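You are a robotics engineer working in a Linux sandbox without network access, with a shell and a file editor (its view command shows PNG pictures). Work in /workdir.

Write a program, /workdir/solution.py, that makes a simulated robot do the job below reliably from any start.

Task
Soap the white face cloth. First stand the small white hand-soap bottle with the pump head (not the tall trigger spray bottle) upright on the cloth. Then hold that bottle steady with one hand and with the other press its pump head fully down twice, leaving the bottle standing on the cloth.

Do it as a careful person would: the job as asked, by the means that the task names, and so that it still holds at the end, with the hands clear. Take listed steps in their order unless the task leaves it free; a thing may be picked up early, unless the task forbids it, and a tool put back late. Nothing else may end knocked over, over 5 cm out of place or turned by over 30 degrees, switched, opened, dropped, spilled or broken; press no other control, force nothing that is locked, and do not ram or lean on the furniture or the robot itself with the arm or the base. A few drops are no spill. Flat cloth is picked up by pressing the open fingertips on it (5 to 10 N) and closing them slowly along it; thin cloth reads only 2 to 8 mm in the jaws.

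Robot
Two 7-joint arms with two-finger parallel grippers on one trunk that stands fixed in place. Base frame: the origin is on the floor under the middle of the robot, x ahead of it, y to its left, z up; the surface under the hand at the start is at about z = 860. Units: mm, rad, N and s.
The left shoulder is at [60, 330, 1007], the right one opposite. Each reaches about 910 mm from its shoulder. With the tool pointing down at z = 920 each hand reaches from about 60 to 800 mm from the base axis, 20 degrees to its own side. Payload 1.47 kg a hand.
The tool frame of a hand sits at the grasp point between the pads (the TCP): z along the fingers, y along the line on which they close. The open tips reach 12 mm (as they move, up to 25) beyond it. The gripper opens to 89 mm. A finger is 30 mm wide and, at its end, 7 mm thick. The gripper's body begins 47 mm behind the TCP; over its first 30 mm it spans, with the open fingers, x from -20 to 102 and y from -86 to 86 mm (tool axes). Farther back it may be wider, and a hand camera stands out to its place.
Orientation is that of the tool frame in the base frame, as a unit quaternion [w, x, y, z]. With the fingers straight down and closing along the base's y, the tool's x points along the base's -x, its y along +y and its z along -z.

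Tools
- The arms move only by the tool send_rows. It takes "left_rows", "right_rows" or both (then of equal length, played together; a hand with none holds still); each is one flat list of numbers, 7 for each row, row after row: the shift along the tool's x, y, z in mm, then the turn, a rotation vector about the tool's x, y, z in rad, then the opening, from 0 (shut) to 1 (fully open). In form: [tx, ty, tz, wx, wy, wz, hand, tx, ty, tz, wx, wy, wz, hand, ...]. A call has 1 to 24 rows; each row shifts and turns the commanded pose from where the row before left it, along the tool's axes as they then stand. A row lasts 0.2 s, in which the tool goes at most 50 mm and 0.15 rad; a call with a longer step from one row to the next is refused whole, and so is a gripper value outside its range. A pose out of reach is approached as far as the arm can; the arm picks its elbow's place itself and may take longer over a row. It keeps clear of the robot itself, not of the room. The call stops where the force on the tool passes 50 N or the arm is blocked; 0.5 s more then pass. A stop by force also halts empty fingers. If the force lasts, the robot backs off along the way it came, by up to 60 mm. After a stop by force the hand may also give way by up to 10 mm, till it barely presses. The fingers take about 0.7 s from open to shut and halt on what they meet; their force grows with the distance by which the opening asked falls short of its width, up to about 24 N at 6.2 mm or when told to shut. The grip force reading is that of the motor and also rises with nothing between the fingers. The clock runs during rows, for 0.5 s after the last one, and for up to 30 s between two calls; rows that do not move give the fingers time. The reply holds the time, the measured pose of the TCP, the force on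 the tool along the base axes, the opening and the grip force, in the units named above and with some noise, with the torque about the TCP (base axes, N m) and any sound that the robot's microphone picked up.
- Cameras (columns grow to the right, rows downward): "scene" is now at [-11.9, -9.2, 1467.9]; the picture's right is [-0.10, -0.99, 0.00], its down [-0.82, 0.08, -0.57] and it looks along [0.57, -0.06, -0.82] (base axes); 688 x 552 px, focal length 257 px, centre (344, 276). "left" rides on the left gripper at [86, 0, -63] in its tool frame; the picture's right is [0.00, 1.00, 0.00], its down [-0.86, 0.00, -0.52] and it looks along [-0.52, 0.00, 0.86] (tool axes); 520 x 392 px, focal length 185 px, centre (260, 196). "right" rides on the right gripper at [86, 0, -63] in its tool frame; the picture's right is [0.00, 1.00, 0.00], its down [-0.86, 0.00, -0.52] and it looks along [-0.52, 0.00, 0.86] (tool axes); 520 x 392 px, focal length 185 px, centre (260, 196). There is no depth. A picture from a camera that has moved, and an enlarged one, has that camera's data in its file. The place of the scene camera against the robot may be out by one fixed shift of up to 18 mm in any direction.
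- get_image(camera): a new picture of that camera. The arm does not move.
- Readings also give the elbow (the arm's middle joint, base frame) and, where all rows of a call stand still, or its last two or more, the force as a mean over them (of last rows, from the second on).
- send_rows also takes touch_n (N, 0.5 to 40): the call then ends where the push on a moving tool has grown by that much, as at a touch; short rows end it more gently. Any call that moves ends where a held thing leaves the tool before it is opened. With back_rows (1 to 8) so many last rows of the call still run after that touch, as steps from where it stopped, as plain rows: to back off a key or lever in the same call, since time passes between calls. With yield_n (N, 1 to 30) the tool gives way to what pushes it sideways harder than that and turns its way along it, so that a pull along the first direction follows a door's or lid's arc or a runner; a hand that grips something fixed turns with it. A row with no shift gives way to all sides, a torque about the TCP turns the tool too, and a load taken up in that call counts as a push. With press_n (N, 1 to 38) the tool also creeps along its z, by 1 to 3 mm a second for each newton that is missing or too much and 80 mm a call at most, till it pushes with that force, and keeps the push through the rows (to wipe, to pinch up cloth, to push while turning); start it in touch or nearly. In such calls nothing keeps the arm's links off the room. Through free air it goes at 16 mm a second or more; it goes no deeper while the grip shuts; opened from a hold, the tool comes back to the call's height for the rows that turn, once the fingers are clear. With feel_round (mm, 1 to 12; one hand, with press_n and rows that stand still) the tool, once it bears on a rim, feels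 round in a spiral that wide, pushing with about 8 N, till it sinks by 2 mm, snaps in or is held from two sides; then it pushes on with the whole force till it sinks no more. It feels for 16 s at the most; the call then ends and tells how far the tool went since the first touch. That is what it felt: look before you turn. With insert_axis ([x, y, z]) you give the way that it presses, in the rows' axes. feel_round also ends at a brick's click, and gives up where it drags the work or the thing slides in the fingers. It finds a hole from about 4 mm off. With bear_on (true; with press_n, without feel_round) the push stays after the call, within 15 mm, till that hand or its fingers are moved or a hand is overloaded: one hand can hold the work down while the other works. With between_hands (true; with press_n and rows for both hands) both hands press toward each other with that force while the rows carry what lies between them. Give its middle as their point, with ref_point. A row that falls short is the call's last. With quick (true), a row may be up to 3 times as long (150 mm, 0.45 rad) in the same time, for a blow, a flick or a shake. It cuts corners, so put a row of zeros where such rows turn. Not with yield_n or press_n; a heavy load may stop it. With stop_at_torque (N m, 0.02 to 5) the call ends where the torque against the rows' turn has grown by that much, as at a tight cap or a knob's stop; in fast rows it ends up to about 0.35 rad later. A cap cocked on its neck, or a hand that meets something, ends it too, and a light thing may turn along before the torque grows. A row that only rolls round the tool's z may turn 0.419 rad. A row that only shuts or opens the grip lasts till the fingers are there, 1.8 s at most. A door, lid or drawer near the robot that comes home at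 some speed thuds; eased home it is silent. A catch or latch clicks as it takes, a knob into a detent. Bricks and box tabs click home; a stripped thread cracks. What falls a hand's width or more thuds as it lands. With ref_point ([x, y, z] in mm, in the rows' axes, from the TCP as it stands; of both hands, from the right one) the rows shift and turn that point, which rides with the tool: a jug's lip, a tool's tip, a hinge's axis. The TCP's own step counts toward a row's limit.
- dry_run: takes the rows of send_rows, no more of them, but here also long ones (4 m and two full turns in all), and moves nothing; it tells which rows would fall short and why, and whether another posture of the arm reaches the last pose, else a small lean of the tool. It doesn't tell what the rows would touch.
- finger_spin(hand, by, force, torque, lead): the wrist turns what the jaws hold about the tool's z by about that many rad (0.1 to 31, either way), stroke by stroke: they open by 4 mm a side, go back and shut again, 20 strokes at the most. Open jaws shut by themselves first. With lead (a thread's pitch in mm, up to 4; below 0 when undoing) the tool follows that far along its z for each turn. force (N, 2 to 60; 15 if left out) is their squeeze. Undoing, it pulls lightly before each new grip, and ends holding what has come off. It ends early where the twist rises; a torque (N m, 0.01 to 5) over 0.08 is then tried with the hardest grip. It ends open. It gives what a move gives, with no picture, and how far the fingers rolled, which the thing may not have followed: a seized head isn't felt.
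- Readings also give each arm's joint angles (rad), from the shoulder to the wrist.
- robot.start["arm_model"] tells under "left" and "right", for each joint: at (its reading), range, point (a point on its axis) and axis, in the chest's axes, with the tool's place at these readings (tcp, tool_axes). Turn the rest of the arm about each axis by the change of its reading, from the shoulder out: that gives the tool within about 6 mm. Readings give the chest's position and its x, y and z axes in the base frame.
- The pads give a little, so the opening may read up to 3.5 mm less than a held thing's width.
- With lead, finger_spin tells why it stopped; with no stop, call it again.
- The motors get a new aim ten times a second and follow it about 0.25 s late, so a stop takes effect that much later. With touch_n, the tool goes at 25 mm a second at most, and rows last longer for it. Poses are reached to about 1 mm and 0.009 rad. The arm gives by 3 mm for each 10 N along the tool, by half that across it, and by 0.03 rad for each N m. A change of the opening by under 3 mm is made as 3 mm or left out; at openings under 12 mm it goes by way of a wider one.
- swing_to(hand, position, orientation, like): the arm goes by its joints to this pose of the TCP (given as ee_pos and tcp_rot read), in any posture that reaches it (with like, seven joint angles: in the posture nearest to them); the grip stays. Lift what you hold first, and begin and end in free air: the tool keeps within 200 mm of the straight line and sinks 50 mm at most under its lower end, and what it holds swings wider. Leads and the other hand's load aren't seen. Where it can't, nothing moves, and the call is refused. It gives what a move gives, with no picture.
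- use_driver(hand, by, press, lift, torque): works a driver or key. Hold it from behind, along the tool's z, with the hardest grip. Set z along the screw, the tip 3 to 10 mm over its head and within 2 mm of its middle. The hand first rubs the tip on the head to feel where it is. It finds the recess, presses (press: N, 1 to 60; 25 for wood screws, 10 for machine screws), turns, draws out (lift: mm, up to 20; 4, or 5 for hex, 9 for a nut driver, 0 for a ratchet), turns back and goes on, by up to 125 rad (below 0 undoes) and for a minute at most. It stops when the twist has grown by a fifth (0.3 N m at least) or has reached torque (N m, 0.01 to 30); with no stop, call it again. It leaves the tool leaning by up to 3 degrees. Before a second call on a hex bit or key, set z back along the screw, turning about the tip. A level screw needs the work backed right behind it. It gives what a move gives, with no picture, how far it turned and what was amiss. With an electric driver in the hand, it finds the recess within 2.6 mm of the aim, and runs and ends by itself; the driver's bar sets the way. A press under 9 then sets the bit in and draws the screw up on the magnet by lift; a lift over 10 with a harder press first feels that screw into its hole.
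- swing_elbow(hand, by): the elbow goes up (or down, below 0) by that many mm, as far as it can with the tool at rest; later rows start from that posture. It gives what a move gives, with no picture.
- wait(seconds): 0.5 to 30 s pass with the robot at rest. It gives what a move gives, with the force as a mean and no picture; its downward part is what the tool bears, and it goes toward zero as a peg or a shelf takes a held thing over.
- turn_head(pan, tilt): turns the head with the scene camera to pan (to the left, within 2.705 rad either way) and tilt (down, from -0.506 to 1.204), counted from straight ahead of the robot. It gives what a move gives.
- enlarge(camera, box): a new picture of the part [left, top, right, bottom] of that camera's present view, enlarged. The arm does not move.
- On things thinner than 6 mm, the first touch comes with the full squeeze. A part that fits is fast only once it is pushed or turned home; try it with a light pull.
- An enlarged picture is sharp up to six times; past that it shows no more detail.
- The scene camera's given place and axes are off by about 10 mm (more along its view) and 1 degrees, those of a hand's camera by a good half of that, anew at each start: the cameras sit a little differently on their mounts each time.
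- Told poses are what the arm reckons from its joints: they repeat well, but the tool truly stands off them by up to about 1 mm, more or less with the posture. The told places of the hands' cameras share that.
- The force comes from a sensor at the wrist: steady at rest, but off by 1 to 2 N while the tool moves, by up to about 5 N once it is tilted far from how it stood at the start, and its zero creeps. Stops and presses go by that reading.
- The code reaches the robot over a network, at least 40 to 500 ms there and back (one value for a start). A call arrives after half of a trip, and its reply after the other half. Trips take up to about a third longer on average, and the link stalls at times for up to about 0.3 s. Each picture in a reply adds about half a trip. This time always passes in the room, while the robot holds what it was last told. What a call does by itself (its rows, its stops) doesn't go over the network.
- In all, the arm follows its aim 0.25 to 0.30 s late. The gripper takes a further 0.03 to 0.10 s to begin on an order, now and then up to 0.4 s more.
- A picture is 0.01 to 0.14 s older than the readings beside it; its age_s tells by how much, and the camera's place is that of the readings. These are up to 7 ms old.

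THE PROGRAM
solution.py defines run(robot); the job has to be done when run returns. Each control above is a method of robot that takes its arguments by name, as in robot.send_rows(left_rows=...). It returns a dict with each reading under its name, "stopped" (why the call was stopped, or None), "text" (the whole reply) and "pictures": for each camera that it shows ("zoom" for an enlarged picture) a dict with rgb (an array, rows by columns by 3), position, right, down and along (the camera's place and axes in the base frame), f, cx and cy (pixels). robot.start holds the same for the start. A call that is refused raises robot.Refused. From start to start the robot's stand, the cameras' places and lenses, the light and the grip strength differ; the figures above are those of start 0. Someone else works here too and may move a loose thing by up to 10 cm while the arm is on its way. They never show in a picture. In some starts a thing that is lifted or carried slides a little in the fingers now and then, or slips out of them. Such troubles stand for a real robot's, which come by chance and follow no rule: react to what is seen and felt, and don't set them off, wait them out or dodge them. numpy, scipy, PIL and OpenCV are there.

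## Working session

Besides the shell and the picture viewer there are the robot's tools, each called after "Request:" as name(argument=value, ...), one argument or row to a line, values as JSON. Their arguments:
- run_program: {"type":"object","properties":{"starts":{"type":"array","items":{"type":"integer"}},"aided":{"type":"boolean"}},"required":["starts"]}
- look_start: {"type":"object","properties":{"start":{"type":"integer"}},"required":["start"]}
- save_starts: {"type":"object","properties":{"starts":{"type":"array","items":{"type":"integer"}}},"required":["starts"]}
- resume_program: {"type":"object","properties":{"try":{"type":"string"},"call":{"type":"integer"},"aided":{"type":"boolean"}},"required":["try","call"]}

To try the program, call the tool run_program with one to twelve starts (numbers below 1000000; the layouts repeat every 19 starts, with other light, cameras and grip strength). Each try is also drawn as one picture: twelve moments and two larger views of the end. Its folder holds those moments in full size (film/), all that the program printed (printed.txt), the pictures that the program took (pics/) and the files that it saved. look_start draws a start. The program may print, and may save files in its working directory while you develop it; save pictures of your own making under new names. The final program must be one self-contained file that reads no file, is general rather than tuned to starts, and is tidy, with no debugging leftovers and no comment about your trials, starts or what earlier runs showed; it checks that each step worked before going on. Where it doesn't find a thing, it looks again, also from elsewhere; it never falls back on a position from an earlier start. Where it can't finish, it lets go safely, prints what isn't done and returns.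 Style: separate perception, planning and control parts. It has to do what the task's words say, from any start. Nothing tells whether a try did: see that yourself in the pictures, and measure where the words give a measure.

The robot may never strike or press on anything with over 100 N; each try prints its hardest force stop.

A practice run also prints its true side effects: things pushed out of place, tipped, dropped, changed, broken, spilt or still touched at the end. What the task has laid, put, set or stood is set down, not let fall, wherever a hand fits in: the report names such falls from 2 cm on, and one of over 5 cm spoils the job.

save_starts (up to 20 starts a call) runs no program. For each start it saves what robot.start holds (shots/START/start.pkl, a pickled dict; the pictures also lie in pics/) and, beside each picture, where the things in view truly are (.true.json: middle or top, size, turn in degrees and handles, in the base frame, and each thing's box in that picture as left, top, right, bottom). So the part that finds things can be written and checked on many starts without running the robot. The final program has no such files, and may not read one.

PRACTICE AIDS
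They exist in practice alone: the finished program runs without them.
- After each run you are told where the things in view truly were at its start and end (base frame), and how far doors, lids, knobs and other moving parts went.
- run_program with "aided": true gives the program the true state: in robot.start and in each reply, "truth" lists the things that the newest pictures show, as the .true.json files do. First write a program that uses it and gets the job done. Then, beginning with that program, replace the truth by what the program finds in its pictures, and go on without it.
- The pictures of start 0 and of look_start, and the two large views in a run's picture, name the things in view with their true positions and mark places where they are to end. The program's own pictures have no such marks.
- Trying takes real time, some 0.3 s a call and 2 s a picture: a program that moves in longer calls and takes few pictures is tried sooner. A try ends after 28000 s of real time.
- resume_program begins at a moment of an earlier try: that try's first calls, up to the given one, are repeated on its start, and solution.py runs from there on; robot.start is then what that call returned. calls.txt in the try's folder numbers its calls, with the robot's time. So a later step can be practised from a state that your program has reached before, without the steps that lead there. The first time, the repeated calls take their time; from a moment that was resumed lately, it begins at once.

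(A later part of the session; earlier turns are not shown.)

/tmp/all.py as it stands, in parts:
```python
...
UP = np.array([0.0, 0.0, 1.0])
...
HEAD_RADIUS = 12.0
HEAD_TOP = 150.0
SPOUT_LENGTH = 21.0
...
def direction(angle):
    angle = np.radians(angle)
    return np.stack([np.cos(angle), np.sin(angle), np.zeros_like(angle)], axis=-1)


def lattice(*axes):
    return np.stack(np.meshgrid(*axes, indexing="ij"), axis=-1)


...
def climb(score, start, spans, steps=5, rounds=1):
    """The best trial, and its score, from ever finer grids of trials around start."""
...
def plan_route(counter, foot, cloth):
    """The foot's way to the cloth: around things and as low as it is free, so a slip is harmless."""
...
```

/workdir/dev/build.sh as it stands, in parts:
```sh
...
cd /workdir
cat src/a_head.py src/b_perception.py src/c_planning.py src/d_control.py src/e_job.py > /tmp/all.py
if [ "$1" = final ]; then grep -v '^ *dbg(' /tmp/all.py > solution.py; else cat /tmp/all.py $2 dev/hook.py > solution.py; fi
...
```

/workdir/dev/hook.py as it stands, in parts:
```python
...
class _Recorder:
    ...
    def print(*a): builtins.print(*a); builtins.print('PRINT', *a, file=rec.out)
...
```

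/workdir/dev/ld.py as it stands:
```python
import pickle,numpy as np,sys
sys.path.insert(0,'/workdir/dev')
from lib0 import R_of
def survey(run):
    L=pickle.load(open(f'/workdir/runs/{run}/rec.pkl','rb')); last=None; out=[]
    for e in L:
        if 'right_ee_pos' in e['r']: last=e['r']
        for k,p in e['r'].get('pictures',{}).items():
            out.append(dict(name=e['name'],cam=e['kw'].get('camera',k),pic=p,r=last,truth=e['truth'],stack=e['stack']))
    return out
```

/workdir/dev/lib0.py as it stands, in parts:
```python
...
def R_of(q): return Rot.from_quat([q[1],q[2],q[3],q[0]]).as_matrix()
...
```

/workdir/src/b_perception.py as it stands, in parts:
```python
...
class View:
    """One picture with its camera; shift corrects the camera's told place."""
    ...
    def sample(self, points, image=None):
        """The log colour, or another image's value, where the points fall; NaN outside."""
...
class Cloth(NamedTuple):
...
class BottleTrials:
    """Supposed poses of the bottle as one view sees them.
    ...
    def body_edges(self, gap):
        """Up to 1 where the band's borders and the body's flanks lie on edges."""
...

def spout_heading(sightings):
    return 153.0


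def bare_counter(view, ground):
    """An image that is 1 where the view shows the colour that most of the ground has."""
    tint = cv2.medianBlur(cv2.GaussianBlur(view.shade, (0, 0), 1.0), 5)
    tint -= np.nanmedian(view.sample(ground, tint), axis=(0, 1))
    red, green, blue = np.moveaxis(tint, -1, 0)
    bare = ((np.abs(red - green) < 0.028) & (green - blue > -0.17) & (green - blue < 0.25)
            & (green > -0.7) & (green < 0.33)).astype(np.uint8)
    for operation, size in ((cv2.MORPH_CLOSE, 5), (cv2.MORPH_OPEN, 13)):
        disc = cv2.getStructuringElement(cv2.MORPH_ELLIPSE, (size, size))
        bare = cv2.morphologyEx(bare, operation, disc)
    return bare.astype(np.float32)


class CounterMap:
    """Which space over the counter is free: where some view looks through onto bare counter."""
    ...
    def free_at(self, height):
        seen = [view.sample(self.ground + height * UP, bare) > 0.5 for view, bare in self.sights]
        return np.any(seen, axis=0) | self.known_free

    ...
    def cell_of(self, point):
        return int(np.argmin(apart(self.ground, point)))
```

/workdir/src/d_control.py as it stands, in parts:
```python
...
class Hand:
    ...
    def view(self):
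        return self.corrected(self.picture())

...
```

View /workdir/pics/z.png

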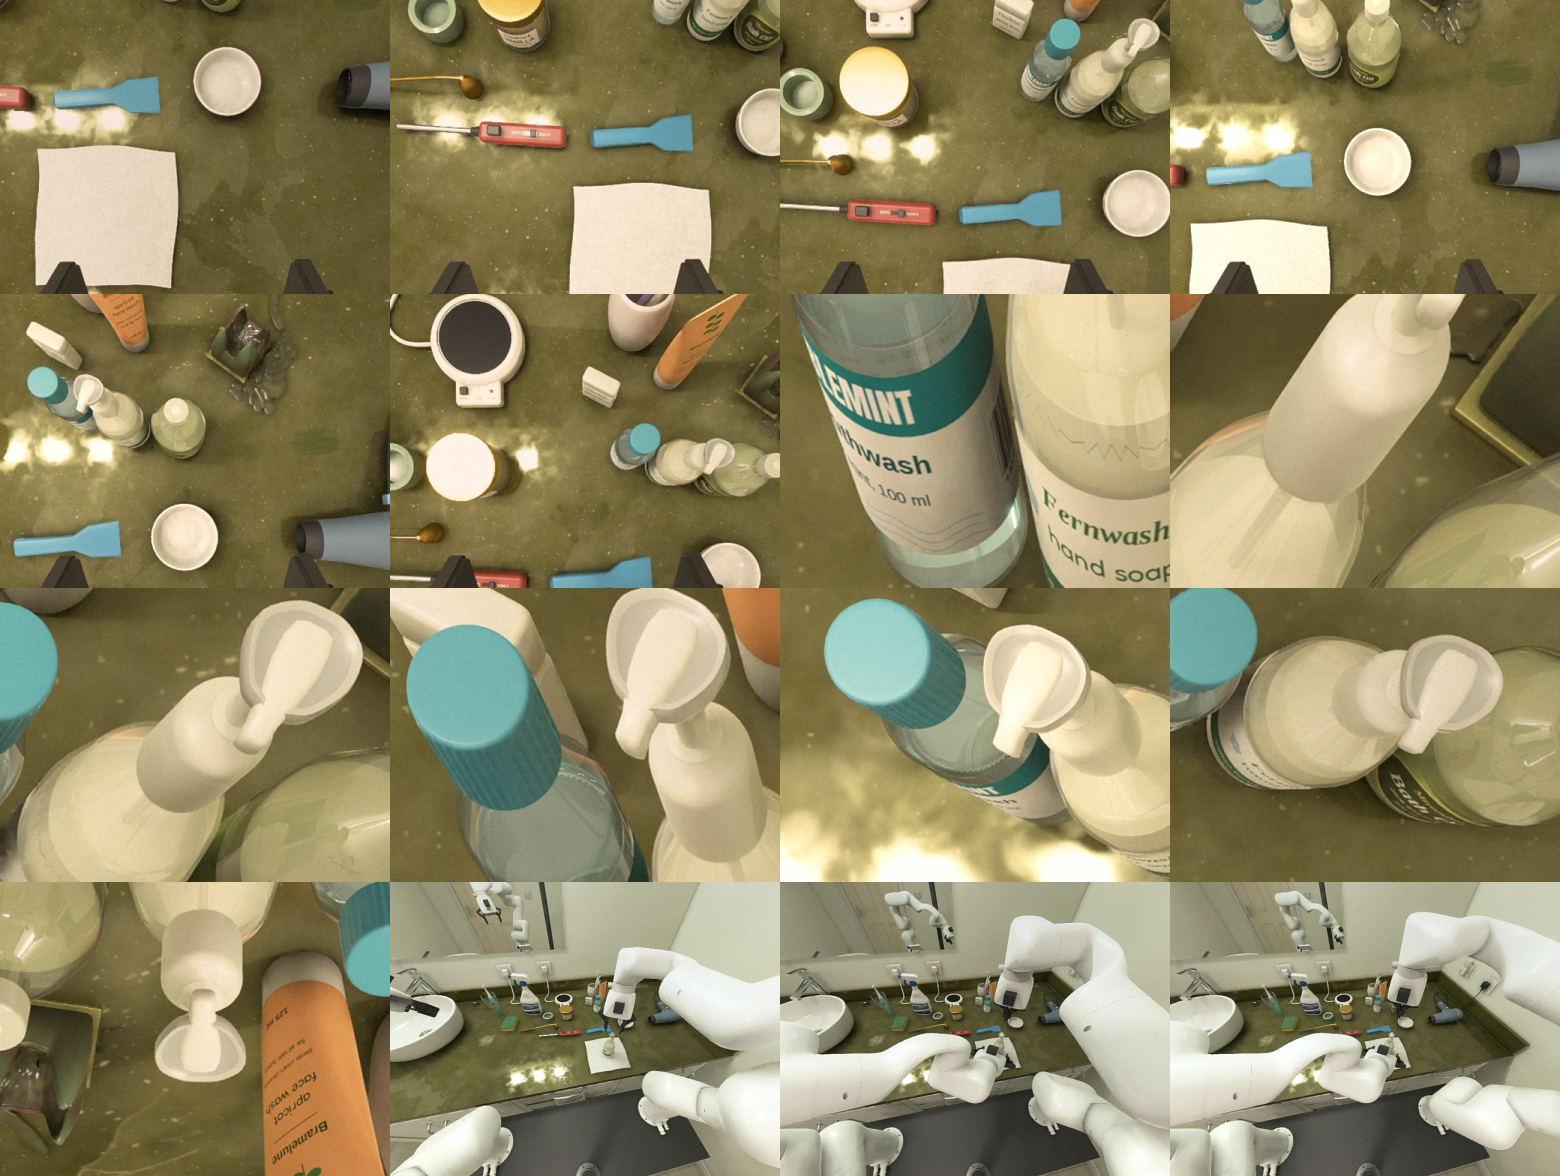

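```bash
cd /workdir; grep -h -o '"name": "bath oil bottle"[^}]*' -z shots/*/pics/*.true.json | tr -d '\n ' | cut -c1-200; echo; python3 - <<'E'
p='src/b_perception.py'; s=open(p).read()
old=s[s.index('def spout_heading'):s.index('def bare_counter')]
new='''def fit_body(views, near, reach):
    """Where views too steep to recognise the bottle show its body, within reach; else None."""
    def score(poses, gap):
        return np.sort([BottleTrials(view, poses).body_edges(gap) for view in views], axis=0)[-3:].mean(0)

    pose, _ = climb(lambda poses: score(poses, 2.5), [*near, 0, 0], [reach, reach, 0, 0, 0], steps=21)
    pose, best = climb(lambda poses: score(poses, 1.5), pose, [2, 2, 0, 0, 0], rounds=3)
    dbg('body', pose, best)
    return pose[:3] if best > 0.3 else None


def head_outline(outset):
    """Points around the pump head and its spout: along the spout, across it and height."""
    rim = (HEAD_RADIUS + outset) * direction(np.linspace(60, 300, 14)) + (HEAD_TOP - 1) * UP
    sides = [(along, side * (3.3 + outset), HEAD_TOP - 4)
             for along in np.linspace(HEAD_RADIUS + 2, SPOUT_LENGTH - 2, 4) for side in (-1, 1)]
    tip = [(SPOUT_LENGTH + outset, across, HEAD_TOP - 5) for across in (-1.5, 1.5)]
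    return np.vstack([rim, sides, tip])


def spout_heading(views, foot):
    """The heading of the spout, from close views of the pump head from above."""
    headings = np.arange(0, 360, 7.5)
    centres = foot + lattice(np.arange(-12, 12.1), np.arange(-12, 12.1), [0]).reshape(-1, 1, 3)

    def fit(view, angle):
        axes = np.array([direction(angle), direction(angle + 90), UP])
        inner, outer = (view.sample(centres + head_outline(outset) @ axes).min(-1) for outset in (-2, 2))
        return np.nan_to_num(np.tanh(3 * (inner - outer))).mean(1).max()

    scores = [sum(fit(view, angle) for view in views) for angle in headings]
    dbg('spout', headings[np.argmax(scores)], np.max(scores) / len(views), np.max(np.roll(scores, -np.argmax(scores))[6:-5]) / len(views))
    return headings[np.argmax(scores)]


'''
s=s.replace(old,new); open(p,'w').write(s)
E
cat > dev/t11.py <<'E'
import sys,pickle,time; sys.path.insert(0,'dev')
for f in 'a_head b_perception c_planning'.split(): exec(open(f'src/{f}.py').read())
from ld import *
from PIL import Image
np.set_printoptions(precision=1,suppress=True,linewidth=200)
dbg=print
P=survey('009_start0'); err=np.array([4.4,4,-2.])
V=[View(q['pic'],R_of(q['r']['right_tcp_rot'])@err) for q in P if q['name']=='enlarge'][:13]
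f=np.array([649.2,-275.4,860])
for v in V[5:12:2]+[V[12]]: t0=time.time(); spout_heading([v],f); 
print(time.time()-t0)
M=V[0:12:2]
for v in M: fit_body([v],f,14)
m=fit_body(M,f,14)
cl=Cloth(np.array([331,-181.3,864.5]),0)
t0=time.time(); C=CounterMap(M,m,cl); r=plan_route(C,m,cl); print(time.time()-t0)
ims=[]
for v,b in C.sights:
    im=(np.exp(v.shade)-12).clip(0,255); im[b<.5]=im[b<.5]*.5+[128,0,128]; ims.append(cv2.resize(im.astype(np.uint8),(400,301)))
def fr(h):
    a=(C.free_at(h)*255).astype(np.uint8); a=np.dstack([a]*3)
    for p in r: a.reshape(-1,3)[C.cell_of(p)]=(255,0,0)
    return cv2.resize(a[::-1,::-1],(400,560),interpolation=cv2.INTER_NEAREST)
Image.fromarray(np.vstack([np.hstack(ims[:4]),np.hstack(ims[4:]+ims[:2]),np.hstack([fr(h) for h in(5,31,30+0,56)])])).save('pics/z.png')
E
python3 dev/t11.py
```

```text
"name":"bathoilbottle","centre":[639.0,-441.0,919.0],"size":[61.0,61.0,118.0],"yaw":-125.0,"tilt":0,"foot_top_z":[860.0,977.0],"box":[86,244,129,286]"name":"bathoilbottle","centre":[639.0,-441.0,919.

spout 105.0 0.82707614 0.80449796
spout 180.0 0.73297316 0.60236436
spout 157.5 0.9114375 0.7800369
spout 150.0 0.75305206 0.67364746
spout 142.5 0.8710335 0.7354582
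0.12954497337341309
body [ 635.2 -282.4  860.     0.     0. ] 0.009158163331449032
body [ 643.6 -265.6  860.     0.     0. ] 0.6896559000015259
body [ 645. -267.  860.    0.    0.] 0.7206640243530273
body [ 643.6 -268.8  860.     0.     0. ] 0.718972384929657
body [ 644.3 -270.3  860.     0.     0. ] 0.46379023790359497
body [ 646.4 -268.9  860.     0.     0. ] 0.573269248008728
body [ 644.2 -267.4  860.     0.     0. ] 0.5263062715530396
route 17.0 6.0 189
0.2587101459503174
```

View /workdir/pics/z.png

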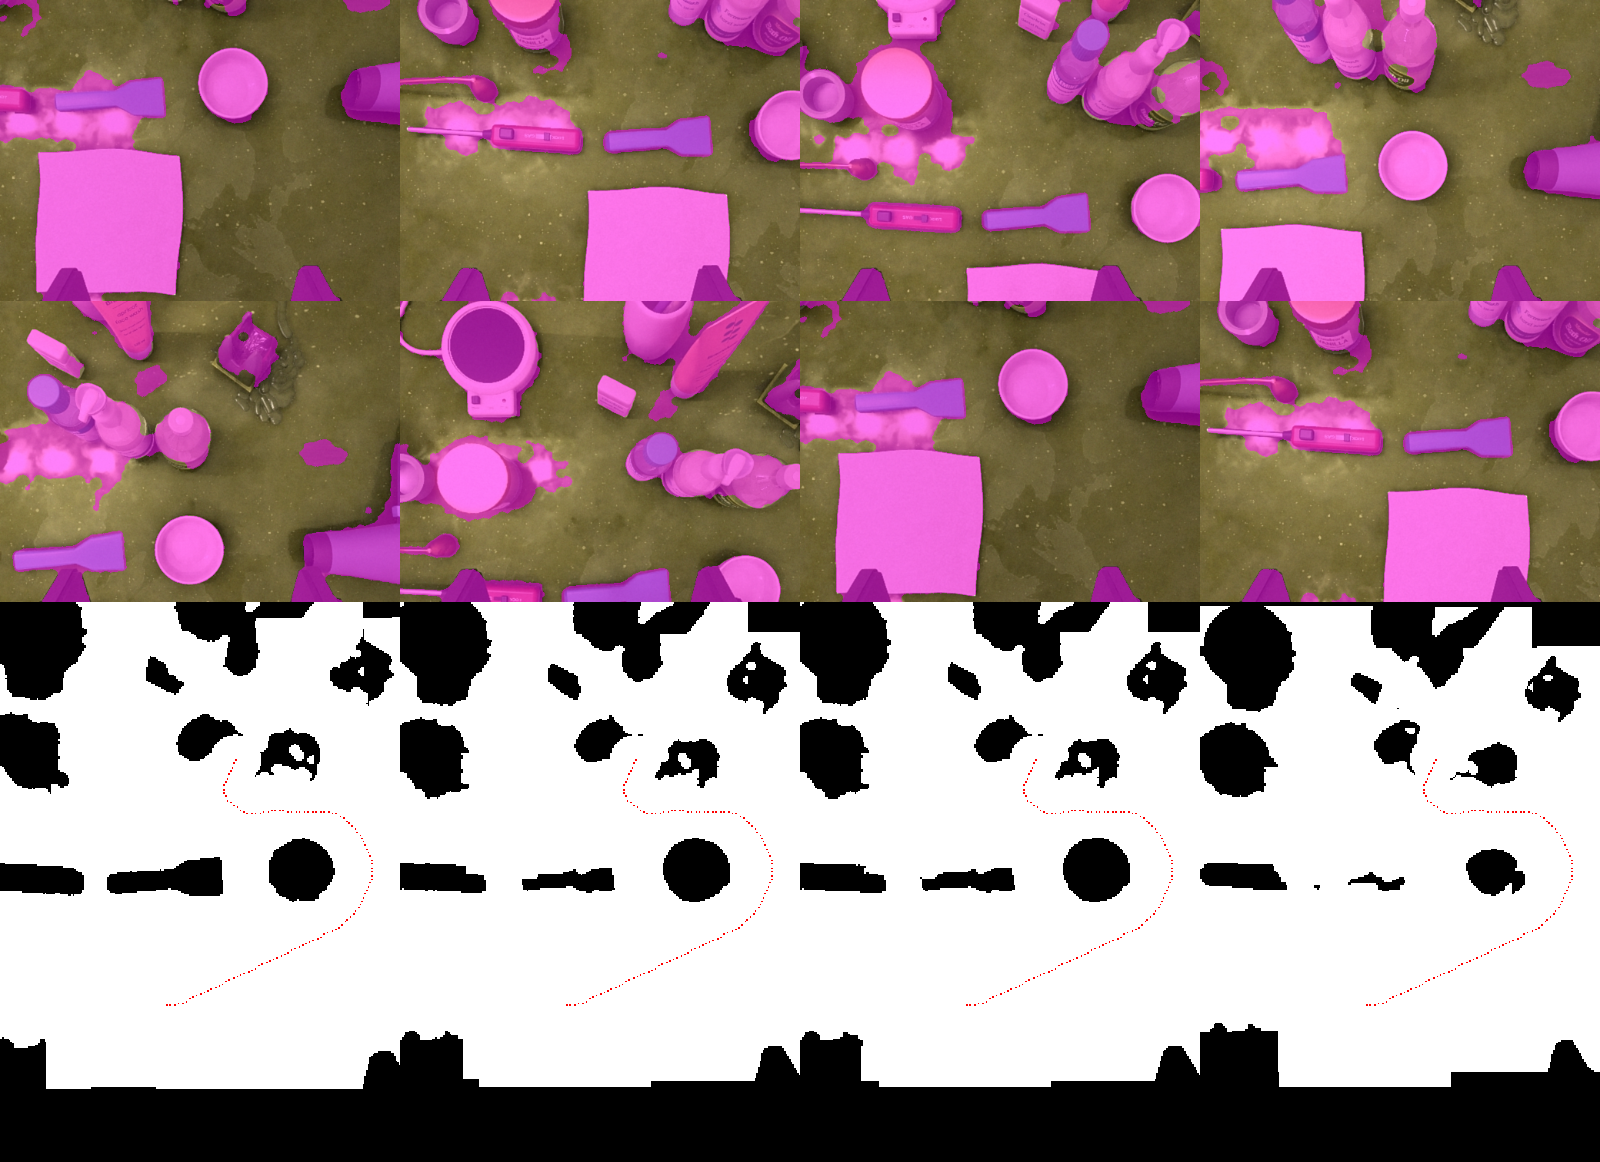

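```bash
cd /workdir && wc -l src/*.py && cat src/a_head.py src/b_perception.py
```

```text
   82 src/a_head.py
  291 src/b_perception.py
  155 src/c_planning.py
  114 src/d_control.py
  281 src/e_job.py
  923 total
"""Stand the hand-soap bottle on the face cloth, hold it there and press its pump twice.

Lengths are in mm, forces in N and angles in degrees (joint and head angles in rad).
"""
from typing import NamedTuple

import cv2
import numpy as np
from scipy import ndimage, sparse
from scipy.sparse import csgraph
from scipy.spatial.transform import Rotation

UP = np.array([0.0, 0.0, 1.0])
COUNTER_Z = 860.0

# The things. The bottle's heights count from its foot.
CLOTH_SIDE = 185.0
CLOTH_THICKNESS = 4.5
BODY_RADIUS = 26.0
BAND = (13.0, 25.0)
LABEL_TOP = 60.0
COLLAR_RADIUS = 11.5
COLLAR = (103.0, 122.0)
HEAD_RADIUS = 12.0
HEAD_TOP = 150.0
SPOUT_LENGTH = 21.0
PUMP_STROKE = 9.0

# The gripper, in its tool frame.
FULL_OPENING = 88.8
FINGER_HALF_WIDTH = 15.0
OPEN_TIP = 12.0
SHUT_TIP = 25.0
HAND_CAMERA = np.array([86.0, 0.0, -63.0])


class Setback(Exception):
    """A step did not have the result that the next one needs."""


def unit(vector):
    return vector / np.linalg.norm(vector, axis=-1, keepdims=True)


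def apart(first, second):
    """The horizontal distance between points."""
    return np.linalg.norm((first - second)[..., :2], axis=-1)


def at_height(point, z):
    return np.array([point[0], point[1], z])


def heading(vector):
    return np.degrees(np.arctan2(vector[1], vector[0]))


def direction(angle):
    angle = np.radians(angle)
    return np.stack([np.cos(angle), np.sin(angle), np.zeros_like(angle)], axis=-1)


def lattice(*axes):
    return np.stack(np.meshgrid(*axes, indexing="ij"), axis=-1)


def ramp(value, zero, one):
    return np.clip((value - zero) / (one - zero), 0.0, 1.0)


def climb(score, start, spans, steps=5, rounds=1):
    """The best trial, and its score, from ever finer grids of trials around start."""
    best, spans = np.array(start, float), np.array(spans, float)
    for _ in range(rounds):
        offsets = lattice(*[np.linspace(-span, span, steps if span else 1) for span in spans])
        trials = best + offsets.reshape(-1, len(spans))
        batches = np.array_split(trials, len(trials) // 10000 + 1)
        scores = np.concatenate([score(batch) for batch in batches])
        best, spans = trials[np.argmax(scores)], spans * 0.55
    return best, float(scores.max())


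# ---------------------------------------------------------------------------- perception

class View:
    """One picture with its camera; shift corrects the camera's told place."""

    def __init__(self, picture, shift=0.0):
        self.shade = np.log(picture["rgb"].astype(np.float32) + 12.0)
        self.position = np.asarray(picture["position"], float) + shift
        self.axes = np.array([picture["right"], picture["down"], picture["along"]], float)
        self.focal = picture["f"]
        self.centre = np.array([picture["cx"], picture["cy"]], float)
        self.size = np.array(self.shade.shape[1::-1])

    def pixels(self, points):
        local = (points - self.position) @ self.axes.T
        return self.centre + self.focal * local[..., :2] / np.maximum(local[..., 2:], 1.0)

    def sample(self, points, image=None):
        """The log colour, or another image's value, where the points fall; NaN outside."""
        image = self.shade if image is None else image
        pixels = (self.pixels(points) - 0.5).astype(np.float32).reshape(-1, 2)
        sheet = np.resize(pixels, (len(pixels) // 1024 + 1, 1024, 2))
        values = cv2.remap(image, sheet, None, cv2.INTER_LINEAR, borderValue=(np.nan,) * 4)
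        values = values.reshape((-1,) + image.shape[2:])[:len(pixels)]
        return values.reshape(points.shape[:-1] + image.shape[2:])

    def box_around(self, point, radius):
        """The part of the picture that shows a ball of this radius about the point."""
        half_height = self.focal * radius / np.linalg.norm(point - self.position)
        half = self.size / 2 * min(1.0, 2 * half_height / self.size[1])
        middle = np.clip(self.pixels(point), half, self.size - half)
        return [int(value) for value in (*(middle - half), *(middle + half))]


def pad_outline(inset):
    """Points along the far edge and the tip of both open pads, in the tool frame."""
    far_edge = [(inset - FINGER_HALF_WIDTH, z) for z in np.linspace(-22, 6, 12)]
    tip_edge = [(x, OPEN_TIP - inset) for x in np.linspace(-10, 10, 12)]
    sides = (-FULL_OPENING / 2, FULL_OPENING / 2)
    return np.array([(x, y, z) for x, z in far_edge + tip_edge for y in sides])


def mount_error(shots):
    """How far a hand camera sits off its told place (tool axes), from its open black fingers."""
    def contrast(errors, gap):
        total = 0.0
        for view, tcp, axes in shots:
            inner, outer = (view.sample(tcp + (pad_outline(inset) - errors[:, None]) @ axes.T)
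                            for inset in (gap, -gap))
            step = np.tanh(2 * np.abs(outer - inner).mean(-1))
            brightness = np.maximum(inner.mean(-1) - np.log(90), 0)
            blotches = np.abs(inner - inner.mean(1, keepdims=True)).mean(-1)
            total = total + np.nan_to_num(step - brightness - blotches).mean(1)
        return total / len(shots)

    error, _ = climb(lambda trials: contrast(trials, 4.0), [0, 0, 0], [20, 20, 20], steps=17)
    error, _ = climb(lambda trials: contrast(trials, 2.5), error, [4, 4, 4], rounds=2)
    error, score = climb(lambda trials: contrast(trials, 1.2), error, [2, 2, 2], rounds=4)
    dbg('mount', error, score)
    return error if score > 0.3 else np.zeros(3)


class Cloth(NamedTuple):
    centre: np.ndarray
    turn: float

    def margin(self, points):
        """How far inside the cloth's edge the points lie."""
        sides = direction(np.array([self.turn, self.turn + 90]))
        return CLOTH_SIDE / 2 - np.abs((points - self.centre) @ sides.T).max(-1)

    def ground_z(self, point):
        return COUNTER_Z + CLOTH_THICKNESS * (self.margin(point) > 0)


def find_cloth(views, middle, reach):
    """The white square within reach of middle, or None."""
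    def squareness(trials, gap):
        outward = direction(trials[:, 2, None] + [0, 90, 180, 270])[:, :, None]
        along = np.cross(UP, outward) * np.linspace(-60, 60, 5)[:, None]
        centres = np.insert(trials[:, :2], 2, COUNTER_Z + CLOTH_THICKNESS, axis=1)[:, None, None]
        best = 0.0
        for view in views:
            inner, outer, core = (view.sample(centres + along + outward * distance).min(-1)
                                  for distance in (CLOTH_SIDE / 2 - gap, CLOTH_SIDE / 2 + gap, 35))
            best = np.fmax(best, np.tanh(np.minimum(inner, core) - outer))
        return best.mean((1, 2))

    def best_turn(places):
        turns = np.arange(0, 90, 15.0)
        return np.max([squareness(np.insert(places, 2, turn, axis=1), 18) for turn in turns], axis=0)

    place, _ = climb(best_turn, middle[:2], [reach, reach], steps=int(reach / 8))
    fit, score = climb(lambda trials: squareness(trials, 14), [*place, 0], [16, 16, 45], steps=15)
    fit, _ = climb(lambda trials: squareness(trials, 14) + squareness(trials, 6), fit, [8, 8, 6], rounds=3)
    dbg('cloth', fit, score)
    return Cloth(at_height(fit, COUNTER_Z + CLOTH_THICKNESS), fit[2]) if score > 0.6 else None


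class BottleTrials:
    """Supposed poses of the bottle as one view sees them.

    A pose is the foot's x, y and z, then how far the head leans over in x and y.
    """

    def __init__(self, view, poses):
        self.view = view
        self.feet = poses[:, :3]
        self.axis = unit(np.insert(poses[:, 3:], 2, HEAD_TOP, axis=1))
        sight = view.position - self.feet
        sight = sight - (sight * self.axis).sum(1, keepdims=True) * self.axis
        self.range = np.linalg.norm(sight, axis=1)
        self.front = unit(sight)
        self.side = np.cross(self.axis, self.front)

    def colours(self, radius, angle, height):
        """The colours at points about the axis, with angle 0 toward the camera."""
        radius, angle, height = (a[..., None] for a in np.broadcast_arrays(radius, angle, height))
        angle = np.radians(angle)
        outward = np.cos(angle) * self.front[:, None] + np.sin(angle) * self.side[:, None]
        return self.view.sample(self.feet[:, None] + radius * outward + height * self.axis[:, None])

    def face(self, radius, heights, spread=45, count=5):
        angle, height = lattice(np.linspace(-spread, spread, count), heights).reshape(-1, 2).T
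        return self.colours(radius, angle, height)

    def flanks(self, radius, heights, outset):
        side, height = lattice([-1.0, 1.0], heights).reshape(-1, 2).T
        tangent = np.degrees(np.arccos(np.minimum(radius / self.range, 1.0)))
        return self.colours(radius + outset, tangent[:, None] * side, height)

    def body_edges(self, gap):
        """Up to 1 where the band's borders and the body's flanks lie on edges."""
        def border(white_height, green_height):
            white, green = (self.face(BODY_RADIUS, [height], 57, 11)
                            for height in (white_height, green_height))
            return np.nan_to_num(np.tanh(1.2 * (white - green).mean(-1))).mean(1)

        (low, high), rise = BAND, 1.5 * gap
        heights = np.linspace(10, LABEL_TOP, 12)
        flanks = edge_strength(*(self.flanks(BODY_RADIUS, heights, outset) for outset in (-gap, gap)))
        return (border(low - rise, low + rise) + border(high + rise, high - rise) + 2 * flanks) / 4

    def pump_edges(self, gap):
        """Up to 1 where the collar's flanks and the head's far rim lie on edges."""
        heights, angles = np.linspace(*COLLAR, 6), np.linspace(80, 280, 12)
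        collar = (self.flanks(COLLAR_RADIUS, heights, outset) for outset in (-gap, gap))
        head = (self.colours(HEAD_RADIUS + outset, angles, HEAD_TOP - 1) for outset in (-gap, gap))
        return (edge_strength(*collar) + edge_strength(*head)) / 2

    def likeness(self):
        """Up to 1 for a pale body with a dark green band, under a white collar and head."""
        label = self.face(BODY_RADIUS, [33, 44, 55], count=3)
        white = label.mean(1)
        band = self.face(BODY_RADIUS, [np.mean(BAND)]).mean(1) - white
        hem = self.face(BODY_RADIUS, [BAND[0] - 5]).mean(1) - white
        shoulder = self.face(BODY_RADIUS - 2, [LABEL_TOP + 12], 30, 3)
        collar = self.face(COLLAR_RADIUS, [np.mean(COLLAR)], 17, 2)
        pale = np.concatenate([label, shoulder, collar], axis=1) - white[:, None]
        head = self.face(0.0, [HEAD_TOP], count=1)[:, 0] - white
        tests = [
            ramp(band.mean(1), -0.2, -0.5),
            ramp(band[:, 1] - band[:, 0], -0.02, 0.08),
            ramp(band[:, 1] - band[:, 2], -0.04, 0.06),
            ramp((hem - band).mean(1), 0.05, 0.25),
            ramp(np.abs(pale).mean((1, 2)), 0.3, 0.15),
            ramp(np.ptp(pale, axis=2).max(1), 0.4, 0.2),
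            ramp(np.ptp(white, axis=1), 0.6, 0.4),
            ramp(head.mean(1), -0.7, -0.4),
        ]
        return np.nan_to_num(np.prod(tests, axis=0))


def edge_strength(inner, outer):
    return np.nan_to_num(np.tanh(2 * np.abs(inner - outer).mean(-1))).mean(1)


def find_bottle(view, near, reach, cell=2.0):
    """The foot of the soap bottle if it stands upright within reach of near, else None."""
    def score(poses, gap):
        scores = BottleTrials(view, poses).likeness()
        likely = scores > 0
        scores[likely] *= BottleTrials(view, poses[likely]).body_edges(gap)
        return scores

    pose, _ = climb(lambda poses: score(poses, 3.0), [*near, 0, 0], [reach, reach, 0, 0, 0],
                    steps=int(2 * reach / cell) + 1)
    pose, best = climb(lambda poses: score(poses, 1.5), pose, [cell, cell, 0, 0, 0], rounds=4)
    dbg('bottle', pose, best)
    return pose[:3] if best > 0.3 else None


def bottle_axis(view, foot):
    """The direction of the bottle's axis, from a close view."""
    def score(poses, gap):
        return BottleTrials(view, poses).pump_edges(gap) - np.linalg.norm(poses[:, 3:], axis=1) / 150

    pose, _ = climb(lambda poses: score(poses, 2.5), [*foot, 0, 0], [0, 0, 0, 30, 30], steps=31)
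    pose, _ = climb(lambda poses: score(poses, 1.5), pose, [0, 0, 0, 2, 2], rounds=2)
    dbg('lean', pose[3:], _)
    return unit(at_height(pose[3:], HEAD_TOP))


def sag(view, foot):
    """How far below foot a held bottle hangs; None if it is not seen there."""
    shifts = np.array([direction(heading(foot - view.position) + 90), -UP])

    def score(trials, gap):
        return BottleTrials(view, np.pad(foot + trials @ shifts, ((0, 0), (0, 2)))).body_edges(gap)

    fit, _ = climb(lambda trials: score(trials, 2.5), [0, 0], [8, 40], steps=33)
    fit, best = climb(lambda trials: score(trials, 1.5), fit, [1, 2], rounds=3)
    dbg('sag', fit, best)
    return fit[1] if best > 0.3 else None


def fit_body(views, near, reach):
    """Where views too steep to recognise the bottle show its body, within reach; else None."""
    def score(poses, gap):
        return np.sort([BottleTrials(view, poses).body_edges(gap) for view in views], axis=0)[-3:].mean(0)

    pose, _ = climb(lambda poses: score(poses, 2.5), [*near, 0, 0], [reach, reach, 0, 0, 0], steps=21)
    pose, best = climb(lambda poses: score(poses, 1.5), pose, [2, 2, 0, 0, 0], rounds=3)
    dbg('body', pose, best)
    return pose[:3] if best > 0.3 else None


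def head_outline(outset):
    """Points around the pump head and its spout: along the spout, across it and height."""
    rim = (HEAD_RADIUS + outset) * direction(np.linspace(60, 300, 14)) + (HEAD_TOP - 1) * UP
    sides = [(along, side * (3.3 + outset), HEAD_TOP - 4)
             for along in np.linspace(HEAD_RADIUS + 2, SPOUT_LENGTH - 2, 4) for side in (-1, 1)]
    tip = [(SPOUT_LENGTH + outset, across, HEAD_TOP - 5) for across in (-1.5, 1.5)]
    return np.vstack([rim, sides, tip])


def spout_heading(views, foot):
    """The heading of the spout, from close views of the pump head from above."""
    headings = np.arange(0, 360, 7.5)
    centres = foot + lattice(np.arange(-12, 12.1), np.arange(-12, 12.1), [0]).reshape(-1, 1, 3)

    def fit(view, angle):
        axes = np.array([direction(angle), direction(angle + 90), UP])
        inner, outer = (view.sample(centres + head_outline(outset) @ axes).min(-1) for outset in (-2, 2))
        return np.nan_to_num(np.tanh(3 * (inner - outer))).mean(1).max()

    scores = [sum(fit(view, angle) for view in views) for angle in headings]
    dbg('spout', headings[np.argmax(scores)], np.max(scores) / len(views), np.max(np.roll(scores, -np.argmax(scores))[6:-5]) / len(views))
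    return headings[np.argmax(scores)]


def bare_counter(view, ground):
    """An image that is 1 where the view shows the colour that most of the ground has."""
    tint = cv2.medianBlur(cv2.GaussianBlur(view.shade, (0, 0), 1.0), 5)
    tint -= np.nanmedian(view.sample(ground, tint), axis=(0, 1))
    red, green, blue = np.moveaxis(tint, -1, 0)
    bare = ((np.abs(red - green) < 0.028) & (green - blue > -0.17) & (green - blue < 0.25)
            & (green > -0.7) & (green < 0.33)).astype(np.uint8)
    for operation, size in ((cv2.MORPH_CLOSE, 5), (cv2.MORPH_OPEN, 13)):
        disc = cv2.getStructuringElement(cv2.MORPH_ELLIPSE, (size, size))
        bare = cv2.morphologyEx(bare, operation, disc)
    return bare.astype(np.float32)


class CounterMap:
    """Which space over the counter is free: where some view looks through onto bare counter."""

    CELL = 2.0
    BORDER = 200.0

    def __init__(self, views, foot, cloth):
        low = np.minimum(foot, cloth.centre) - self.BORDER
        high = np.maximum(foot, cloth.centre) + self.BORDER
        spans = (np.arange(low[axis], high[axis], self.CELL) for axis in (0, 1))
        self.ground = lattice(*spans, [COUNTER_Z])[:, :, 0]
        self.sights = [(view, bare_counter(view, self.ground)) for view in views]
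        self.known_free = (apart(self.ground, foot) < BODY_RADIUS + 5) | (cloth.margin(self.ground) > -12)

    def free_at(self, height):
        seen = [view.sample(self.ground + height * UP, bare) > 0.5 for view, bare in self.sights]
        return np.any(seen, axis=0) | self.known_free

    def clearance(self, height):
        """The room around the bottle's body with its foot this far over each cell."""
        free = self.free_at(height - 12) & self.free_at(height + 14)
        return ndimage.distance_transform_edt(free) * self.CELL - BODY_RADIUS

    def cell_of(self, point):
        return int(np.argmin(apart(self.ground, point)))
```

```bash
cd /workdir && cat src/c_planning.py src/d_control.py
```

```text
# ------------------------------------------------------------------------------ planning

CARRY_HEIGHTS = (17.0, 42.0)
OVERHEAD_CARRY = 180.0
ROUTE_STEP = 5.0
SURVEY_HEIGHT = 350.0


class Pose(NamedTuple):
    tcp: np.ndarray
    axes: np.ndarray

    def backed(self, distance):
        return Pose(self.tcp - distance * self.axes[:, 2], self.axes)

    def raised(self, height):
        return Pose(self.tcp + height * UP, self.axes)


def attitude(yaw, dip):
    """Tool axes with the fingers dip degrees below the heading yaw, the camera under them."""
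    return Rotation.from_euler("ZY", [yaw, dip - 90], degrees=True).as_matrix() @ np.diag([-1.0, 1, -1])


class ArmModel:
    """The kinematics of one arm, for choosing postures that keep its links off the counter."""

    def __init__(self, start, side):
        model, chest = start["arm_model"][side], np.array(start["chest position"])
        chest_axes = np.array(start["chest axes"])
        self.angles, self.limits = np.array(model["at"]), np.array(model["range"])
        self.points = chest + np.array(model["point"]) @ chest_axes
        self.hinges = unit(np.array(model["axis"]) @ chest_axes)
        self.tool = Pose(chest + np.array(model["tcp"]) @ chest_axes,
                         (np.array(model["tool_axes"]) @ chest_axes).T)

    def bearing(self, point):
        """The heading from the shoulder to a point."""
        return heading(point - self.points[0])

    def forward(self, angles):
        """The tool's pose at these joint angles, and its Jacobian."""
        turn, shift, points, hinges = np.eye(3), np.zeros(3), [], []
        for point, hinge, change in zip(self.points, self.hinges, angles - self.angles):
            points.append(turn @ point + shift)
            hinges.append(turn @ hinge)
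            turn = turn @ Rotation.from_rotvec(hinge * change).as_matrix()
            shift = points[-1] - turn @ point
        tcp = turn @ self.tool.tcp + shift
        jacobian = np.hstack([np.cross(hinges, tcp - np.array(points)), hinges]).T
        return Pose(tcp, turn @ self.tool.axes), jacobian

    def elbow_up(self, pose):
        """Joint angles that reach the pose with the elbow on top."""
        angles = np.array([np.radians(self.bearing(pose.tcp)) * self.hinges[0, 2], 0.3, 0, 1.5, 0, 1.5, 0])
        weights = np.array([1, 1, 1, 200, 200, 200.0])
        for _ in range(80):
            now, jacobian = self.forward(angles)
            turn = Rotation.from_matrix(pose.axes @ now.axes.T).as_rotvec()
            error, jacobian = weights * np.r_[pose.tcp - now.tcp, turn], weights[:, None] * jacobian
            step = jacobian.T @ np.linalg.solve(jacobian @ jacobian.T + 100 * np.eye(6), error)
            step -= 0.3 * angles[2] * (np.eye(7) - np.linalg.pinv(jacobian) @ jacobian)[:, 2]
            angles += step * 0.4 / max(0.4, np.abs(step).max())
            angles[:6] = np.clip(angles[:6], *self.limits[:6].T)
        angles[6] = (angles[6] + np.pi) % (2 * np.pi) - np.pi
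        return angles


def rest_pose(side):
    """High and to the side, out of the scene camera's way."""
    sign = 1 if side == "left" else -1
    return Pose(np.array([400.0, 400.0 * sign, COUNTER_Z + 350]), attitude(-25, 65))


def overhead_pose(point):
    """The hand camera looks straight down on the point."""
    axes = attitude(180, 120)
    return Pose(at_height(point, COUNTER_Z + SURVEY_HEIGHT) - axes @ HAND_CAMERA, axes)


def survey_points(foot, cloth):
    """Places on both sides of the way, ending near the bottle."""
    way = at_height(cloth.centre - foot, 0)
    length = np.linalg.norm(way)
    back, aside = way / length, np.cross(UP, way / length)
    distances = np.linspace(max(length - 60, 160), 55, 3)
    return [foot + distance * back + side * 100 * aside
            for distance, sides in zip(distances, ((1, -1), (-1, 1), (1, -1))) for side in sides]


def collar_grip(foot, axis, yaw):
    """The fingertips on the collar, the slimmest part, leaning in from above."""
    return Pose(foot + (COLLAR[0] + 3) * axis, attitude(yaw, 70)).backed(SHUT_TIP)


def body_grip(foot, yaw):
    """The pads round the body from the side, well under the pump."""
    return Pose(foot + (LABEL_TOP - 6) * UP, attitude(yaw, 40)).backed(8)


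def pump_touch(foot, yaw):
    """The shut fingertips on top of the pump head."""
    return Pose(foot + HEAD_TOP * UP, attitude(yaw, 90)).backed(SHUT_TIP)


def pick_yaw(spout, bearing):
    """In line with the spout as far as the wrist allows, so that the fingers pass beside it."""
    options = bearing - np.arange(15, 80)
    return options[np.argmin(np.abs(np.sin(np.radians(options - spout))))]


def spout_turn(spout, away):
    """The clockwise turn, within the wrist's range, that points the spout nearest to away."""
    options = -np.arange(0, 200, 5.0)
    return options[np.argmax(np.cos(np.radians(spout + options - away)) + options / 600)]


def cheapest_path(cost, start, goal):
    """The flat indices of the cheapest chain of cells from start to goal."""
    index = np.arange(cost.size).reshape(cost.shape)
    inner = index[2:-2, 2:-2].ravel()
    moves = ((0, 1), (1, 0), (1, 1), (1, -1), (1, 2), (2, 1), (1, -2), (2, -1))
    sources = np.tile(inner, len(moves))
    targets = np.concatenate([inner + row * cost.shape[1] + column for row, column in moves])
    lengths = np.repeat(np.linalg.norm(moves, axis=1), len(inner))
    weights = lengths * (cost.flat[sources] + cost.flat[targets])
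    graph = sparse.csr_matrix((weights, (sources, targets)), shape=(cost.size, cost.size))
    _, before = csgraph.dijkstra(graph, directed=False, indices=goal, return_predecessors=True)
    path = [start]
    while path[-1] != goal:
        path.append(before[path[-1]])


def evenly_spaced(points):
    run = np.r_[0, np.cumsum(np.linalg.norm(np.diff(points, axis=0), axis=1))]
    stations = np.linspace(0, run[-1], int(run[-1] / ROUTE_STEP) + 2)
    return np.column_stack([np.interp(stations, run, values) for values in points.T])


def plan_route(counter, foot, cloth):
    """The foot's way to the cloth: around things and as low as it is free, so a slip is harmless."""
    cells = counter.ground.reshape(-1, 3)
    for height in CARRY_HEIGHTS:
        room = counter.clearance(height)
        cost = 1 + (np.maximum(20 - room, 0) / 8) ** 2 + np.maximum(2 - room, 0) ** 2 * 20
        path = cheapest_path(cost, counter.cell_of(foot), counter.cell_of(cloth.centre))
        under_way = path[apart(cells[path], foot) > BODY_RADIUS]
        dbg('route', height, room.flat[under_way].min(), len(path))
        if np.all(room.flat[under_way] > -4):
            smooth = ndimage.gaussian_filter1d(cells[path], 2, axis=0, mode="nearest")
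            return evenly_spaced(smooth) + height * UP
    return evenly_spaced(np.array([at_height(end, COUNTER_Z + OVERHEAD_CARRY) for end in (foot, cloth.centre)]))


# ------------------------------------------------------------------------------- control

class Rig:
    """The robot, its latest readings and its scene camera."""

    def __init__(self, robot):
        self.robot = robot
        self.readings = dict(robot.start)
        self.left, self.right = Hand(self, "left"), Hand(self, "right")

    def call(self, control, **arguments):
        try:
            reply = getattr(self.robot, control)(**arguments)
        except self.robot.Refused as refusal:
            raise Setback(f"{control} was refused: {refusal}") from refusal
        self.readings.update(reply)
        return reply

    def scene_view(self, pan):
        self.call("turn_head", pan=float(pan), tilt=0.85)
        return View(self.call("get_image", camera="scene")["pictures"]["scene"])


class Hand:
    """One arm with its gripper and camera."""

    def __init__(self, rig, side):
        self.rig, self.side = rig, side
        self.model = ArmModel(rig.robot.start, side)
        self.opening = min(1.0, self.width / FULL_OPENING)
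        self.finger_shots = []
        self.mount_error = np.zeros(3)

    def reading(self, name):
        return self.rig.readings[f"{self.side}_{name}"]

    @property
    def pose(self):
        axes = Rotation.from_quat(np.roll(self.reading("tcp_rot"), -1)).as_matrix()
        return Pose(np.array(self.reading("ee_pos")), axes)

    @property
    def force(self):
        return np.array(self.reading("wrist_force"))

    @property
    def width(self):
        return self.reading("gripper_width")

    def send(self, rows, **options):
        """Play rows of shift and turn; True if the call was stopped."""
        flat = [float(value) for row in rows for value in (*row, self.opening)]
        stopped = self.rig.call("send_rows", **{f"{self.side}_rows": flat}, **options)["stopped"]
        if stopped and "touch_n" not in options:
            raise Setback(f"the {self.side} hand was stopped: {stopped}")
        return bool(stopped)

    def follow(self, poses, **options):
        """Go through the poses, one to a row; True if a touch ended that early."""
        chain = [self.pose, *poses]
        rows = [np.r_[last.axes.T @ (pose.tcp - last.tcp),
                      Rotation.from_matrix(last.axes.T @ pose.axes).as_rotvec()]
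                for last, pose in zip(chain, chain[1:])]
        return any(self.send(rows[first:first + 24], **options) for first in range(0, len(rows), 24))

    def move(self, goal, step=35.0, **options):
        """Go straight to the pose, at most step mm to a row; True if a touch ended that early."""
        start = self.pose
        shift, turn = goal.tcp - start.tcp, Rotation.from_matrix(goal.axes @ start.axes.T).as_rotvec()
        count = int(max(np.linalg.norm(shift) / step, np.linalg.norm(turn) / 0.13)) + 1
        poses = [Pose(start.tcp + share * shift, Rotation.from_rotvec(share * turn).as_matrix() @ start.axes)
                 for share in np.arange(1, count + 1) / count]
        return self.follow(poses, **options)

    def reach(self, goal, step=35.0):
        """Move, and make sure of being there."""
        for _ in range(2):
            self.move(goal, step)
            if np.linalg.norm(self.pose.tcp - goal.tcp) < 3:
                return
        raise Setback(f"the {self.side} hand did not get to {np.round(goal.tcp)}")

    def swing(self, goal):
        orientation = np.roll(Rotation.from_matrix(goal.axes).as_quat(), 1)
        reply = self.rig.call("swing_to", hand=self.side, position=goal.tcp.tolist(),
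                              orientation=orientation.tolist(), like=self.model.elbow_up(goal).tolist())
        if reply["stopped"]:
            raise Setback(f"the {self.side} arm was stopped: {reply['stopped']}")

    def grip(self, opening):
        self.opening = opening
        self.send([np.zeros(6)])

    def picture(self):
        return self.rig.call("get_image", camera=self.side)["pictures"][self.side]

    def corrected(self, picture):
        return View(picture, self.pose.axes @ self.mount_error)

    def view(self):
        return self.corrected(self.picture())

    def zoom(self, box):
        return self.corrected(self.rig.call("enlarge", camera=self.side, box=box)["pictures"]["zoom"])

    def calibrating_view(self):
        """A view that also improves the camera's place, if the fingers are fully open."""
        picture = self.picture()
        if self.width > FULL_OPENING - 1:
            self.finger_shots = [*self.finger_shots[-2:], (View(picture), *self.pose)]
            self.mount_error = mount_error(self.finger_shots)
        return self.corrected(picture)
```

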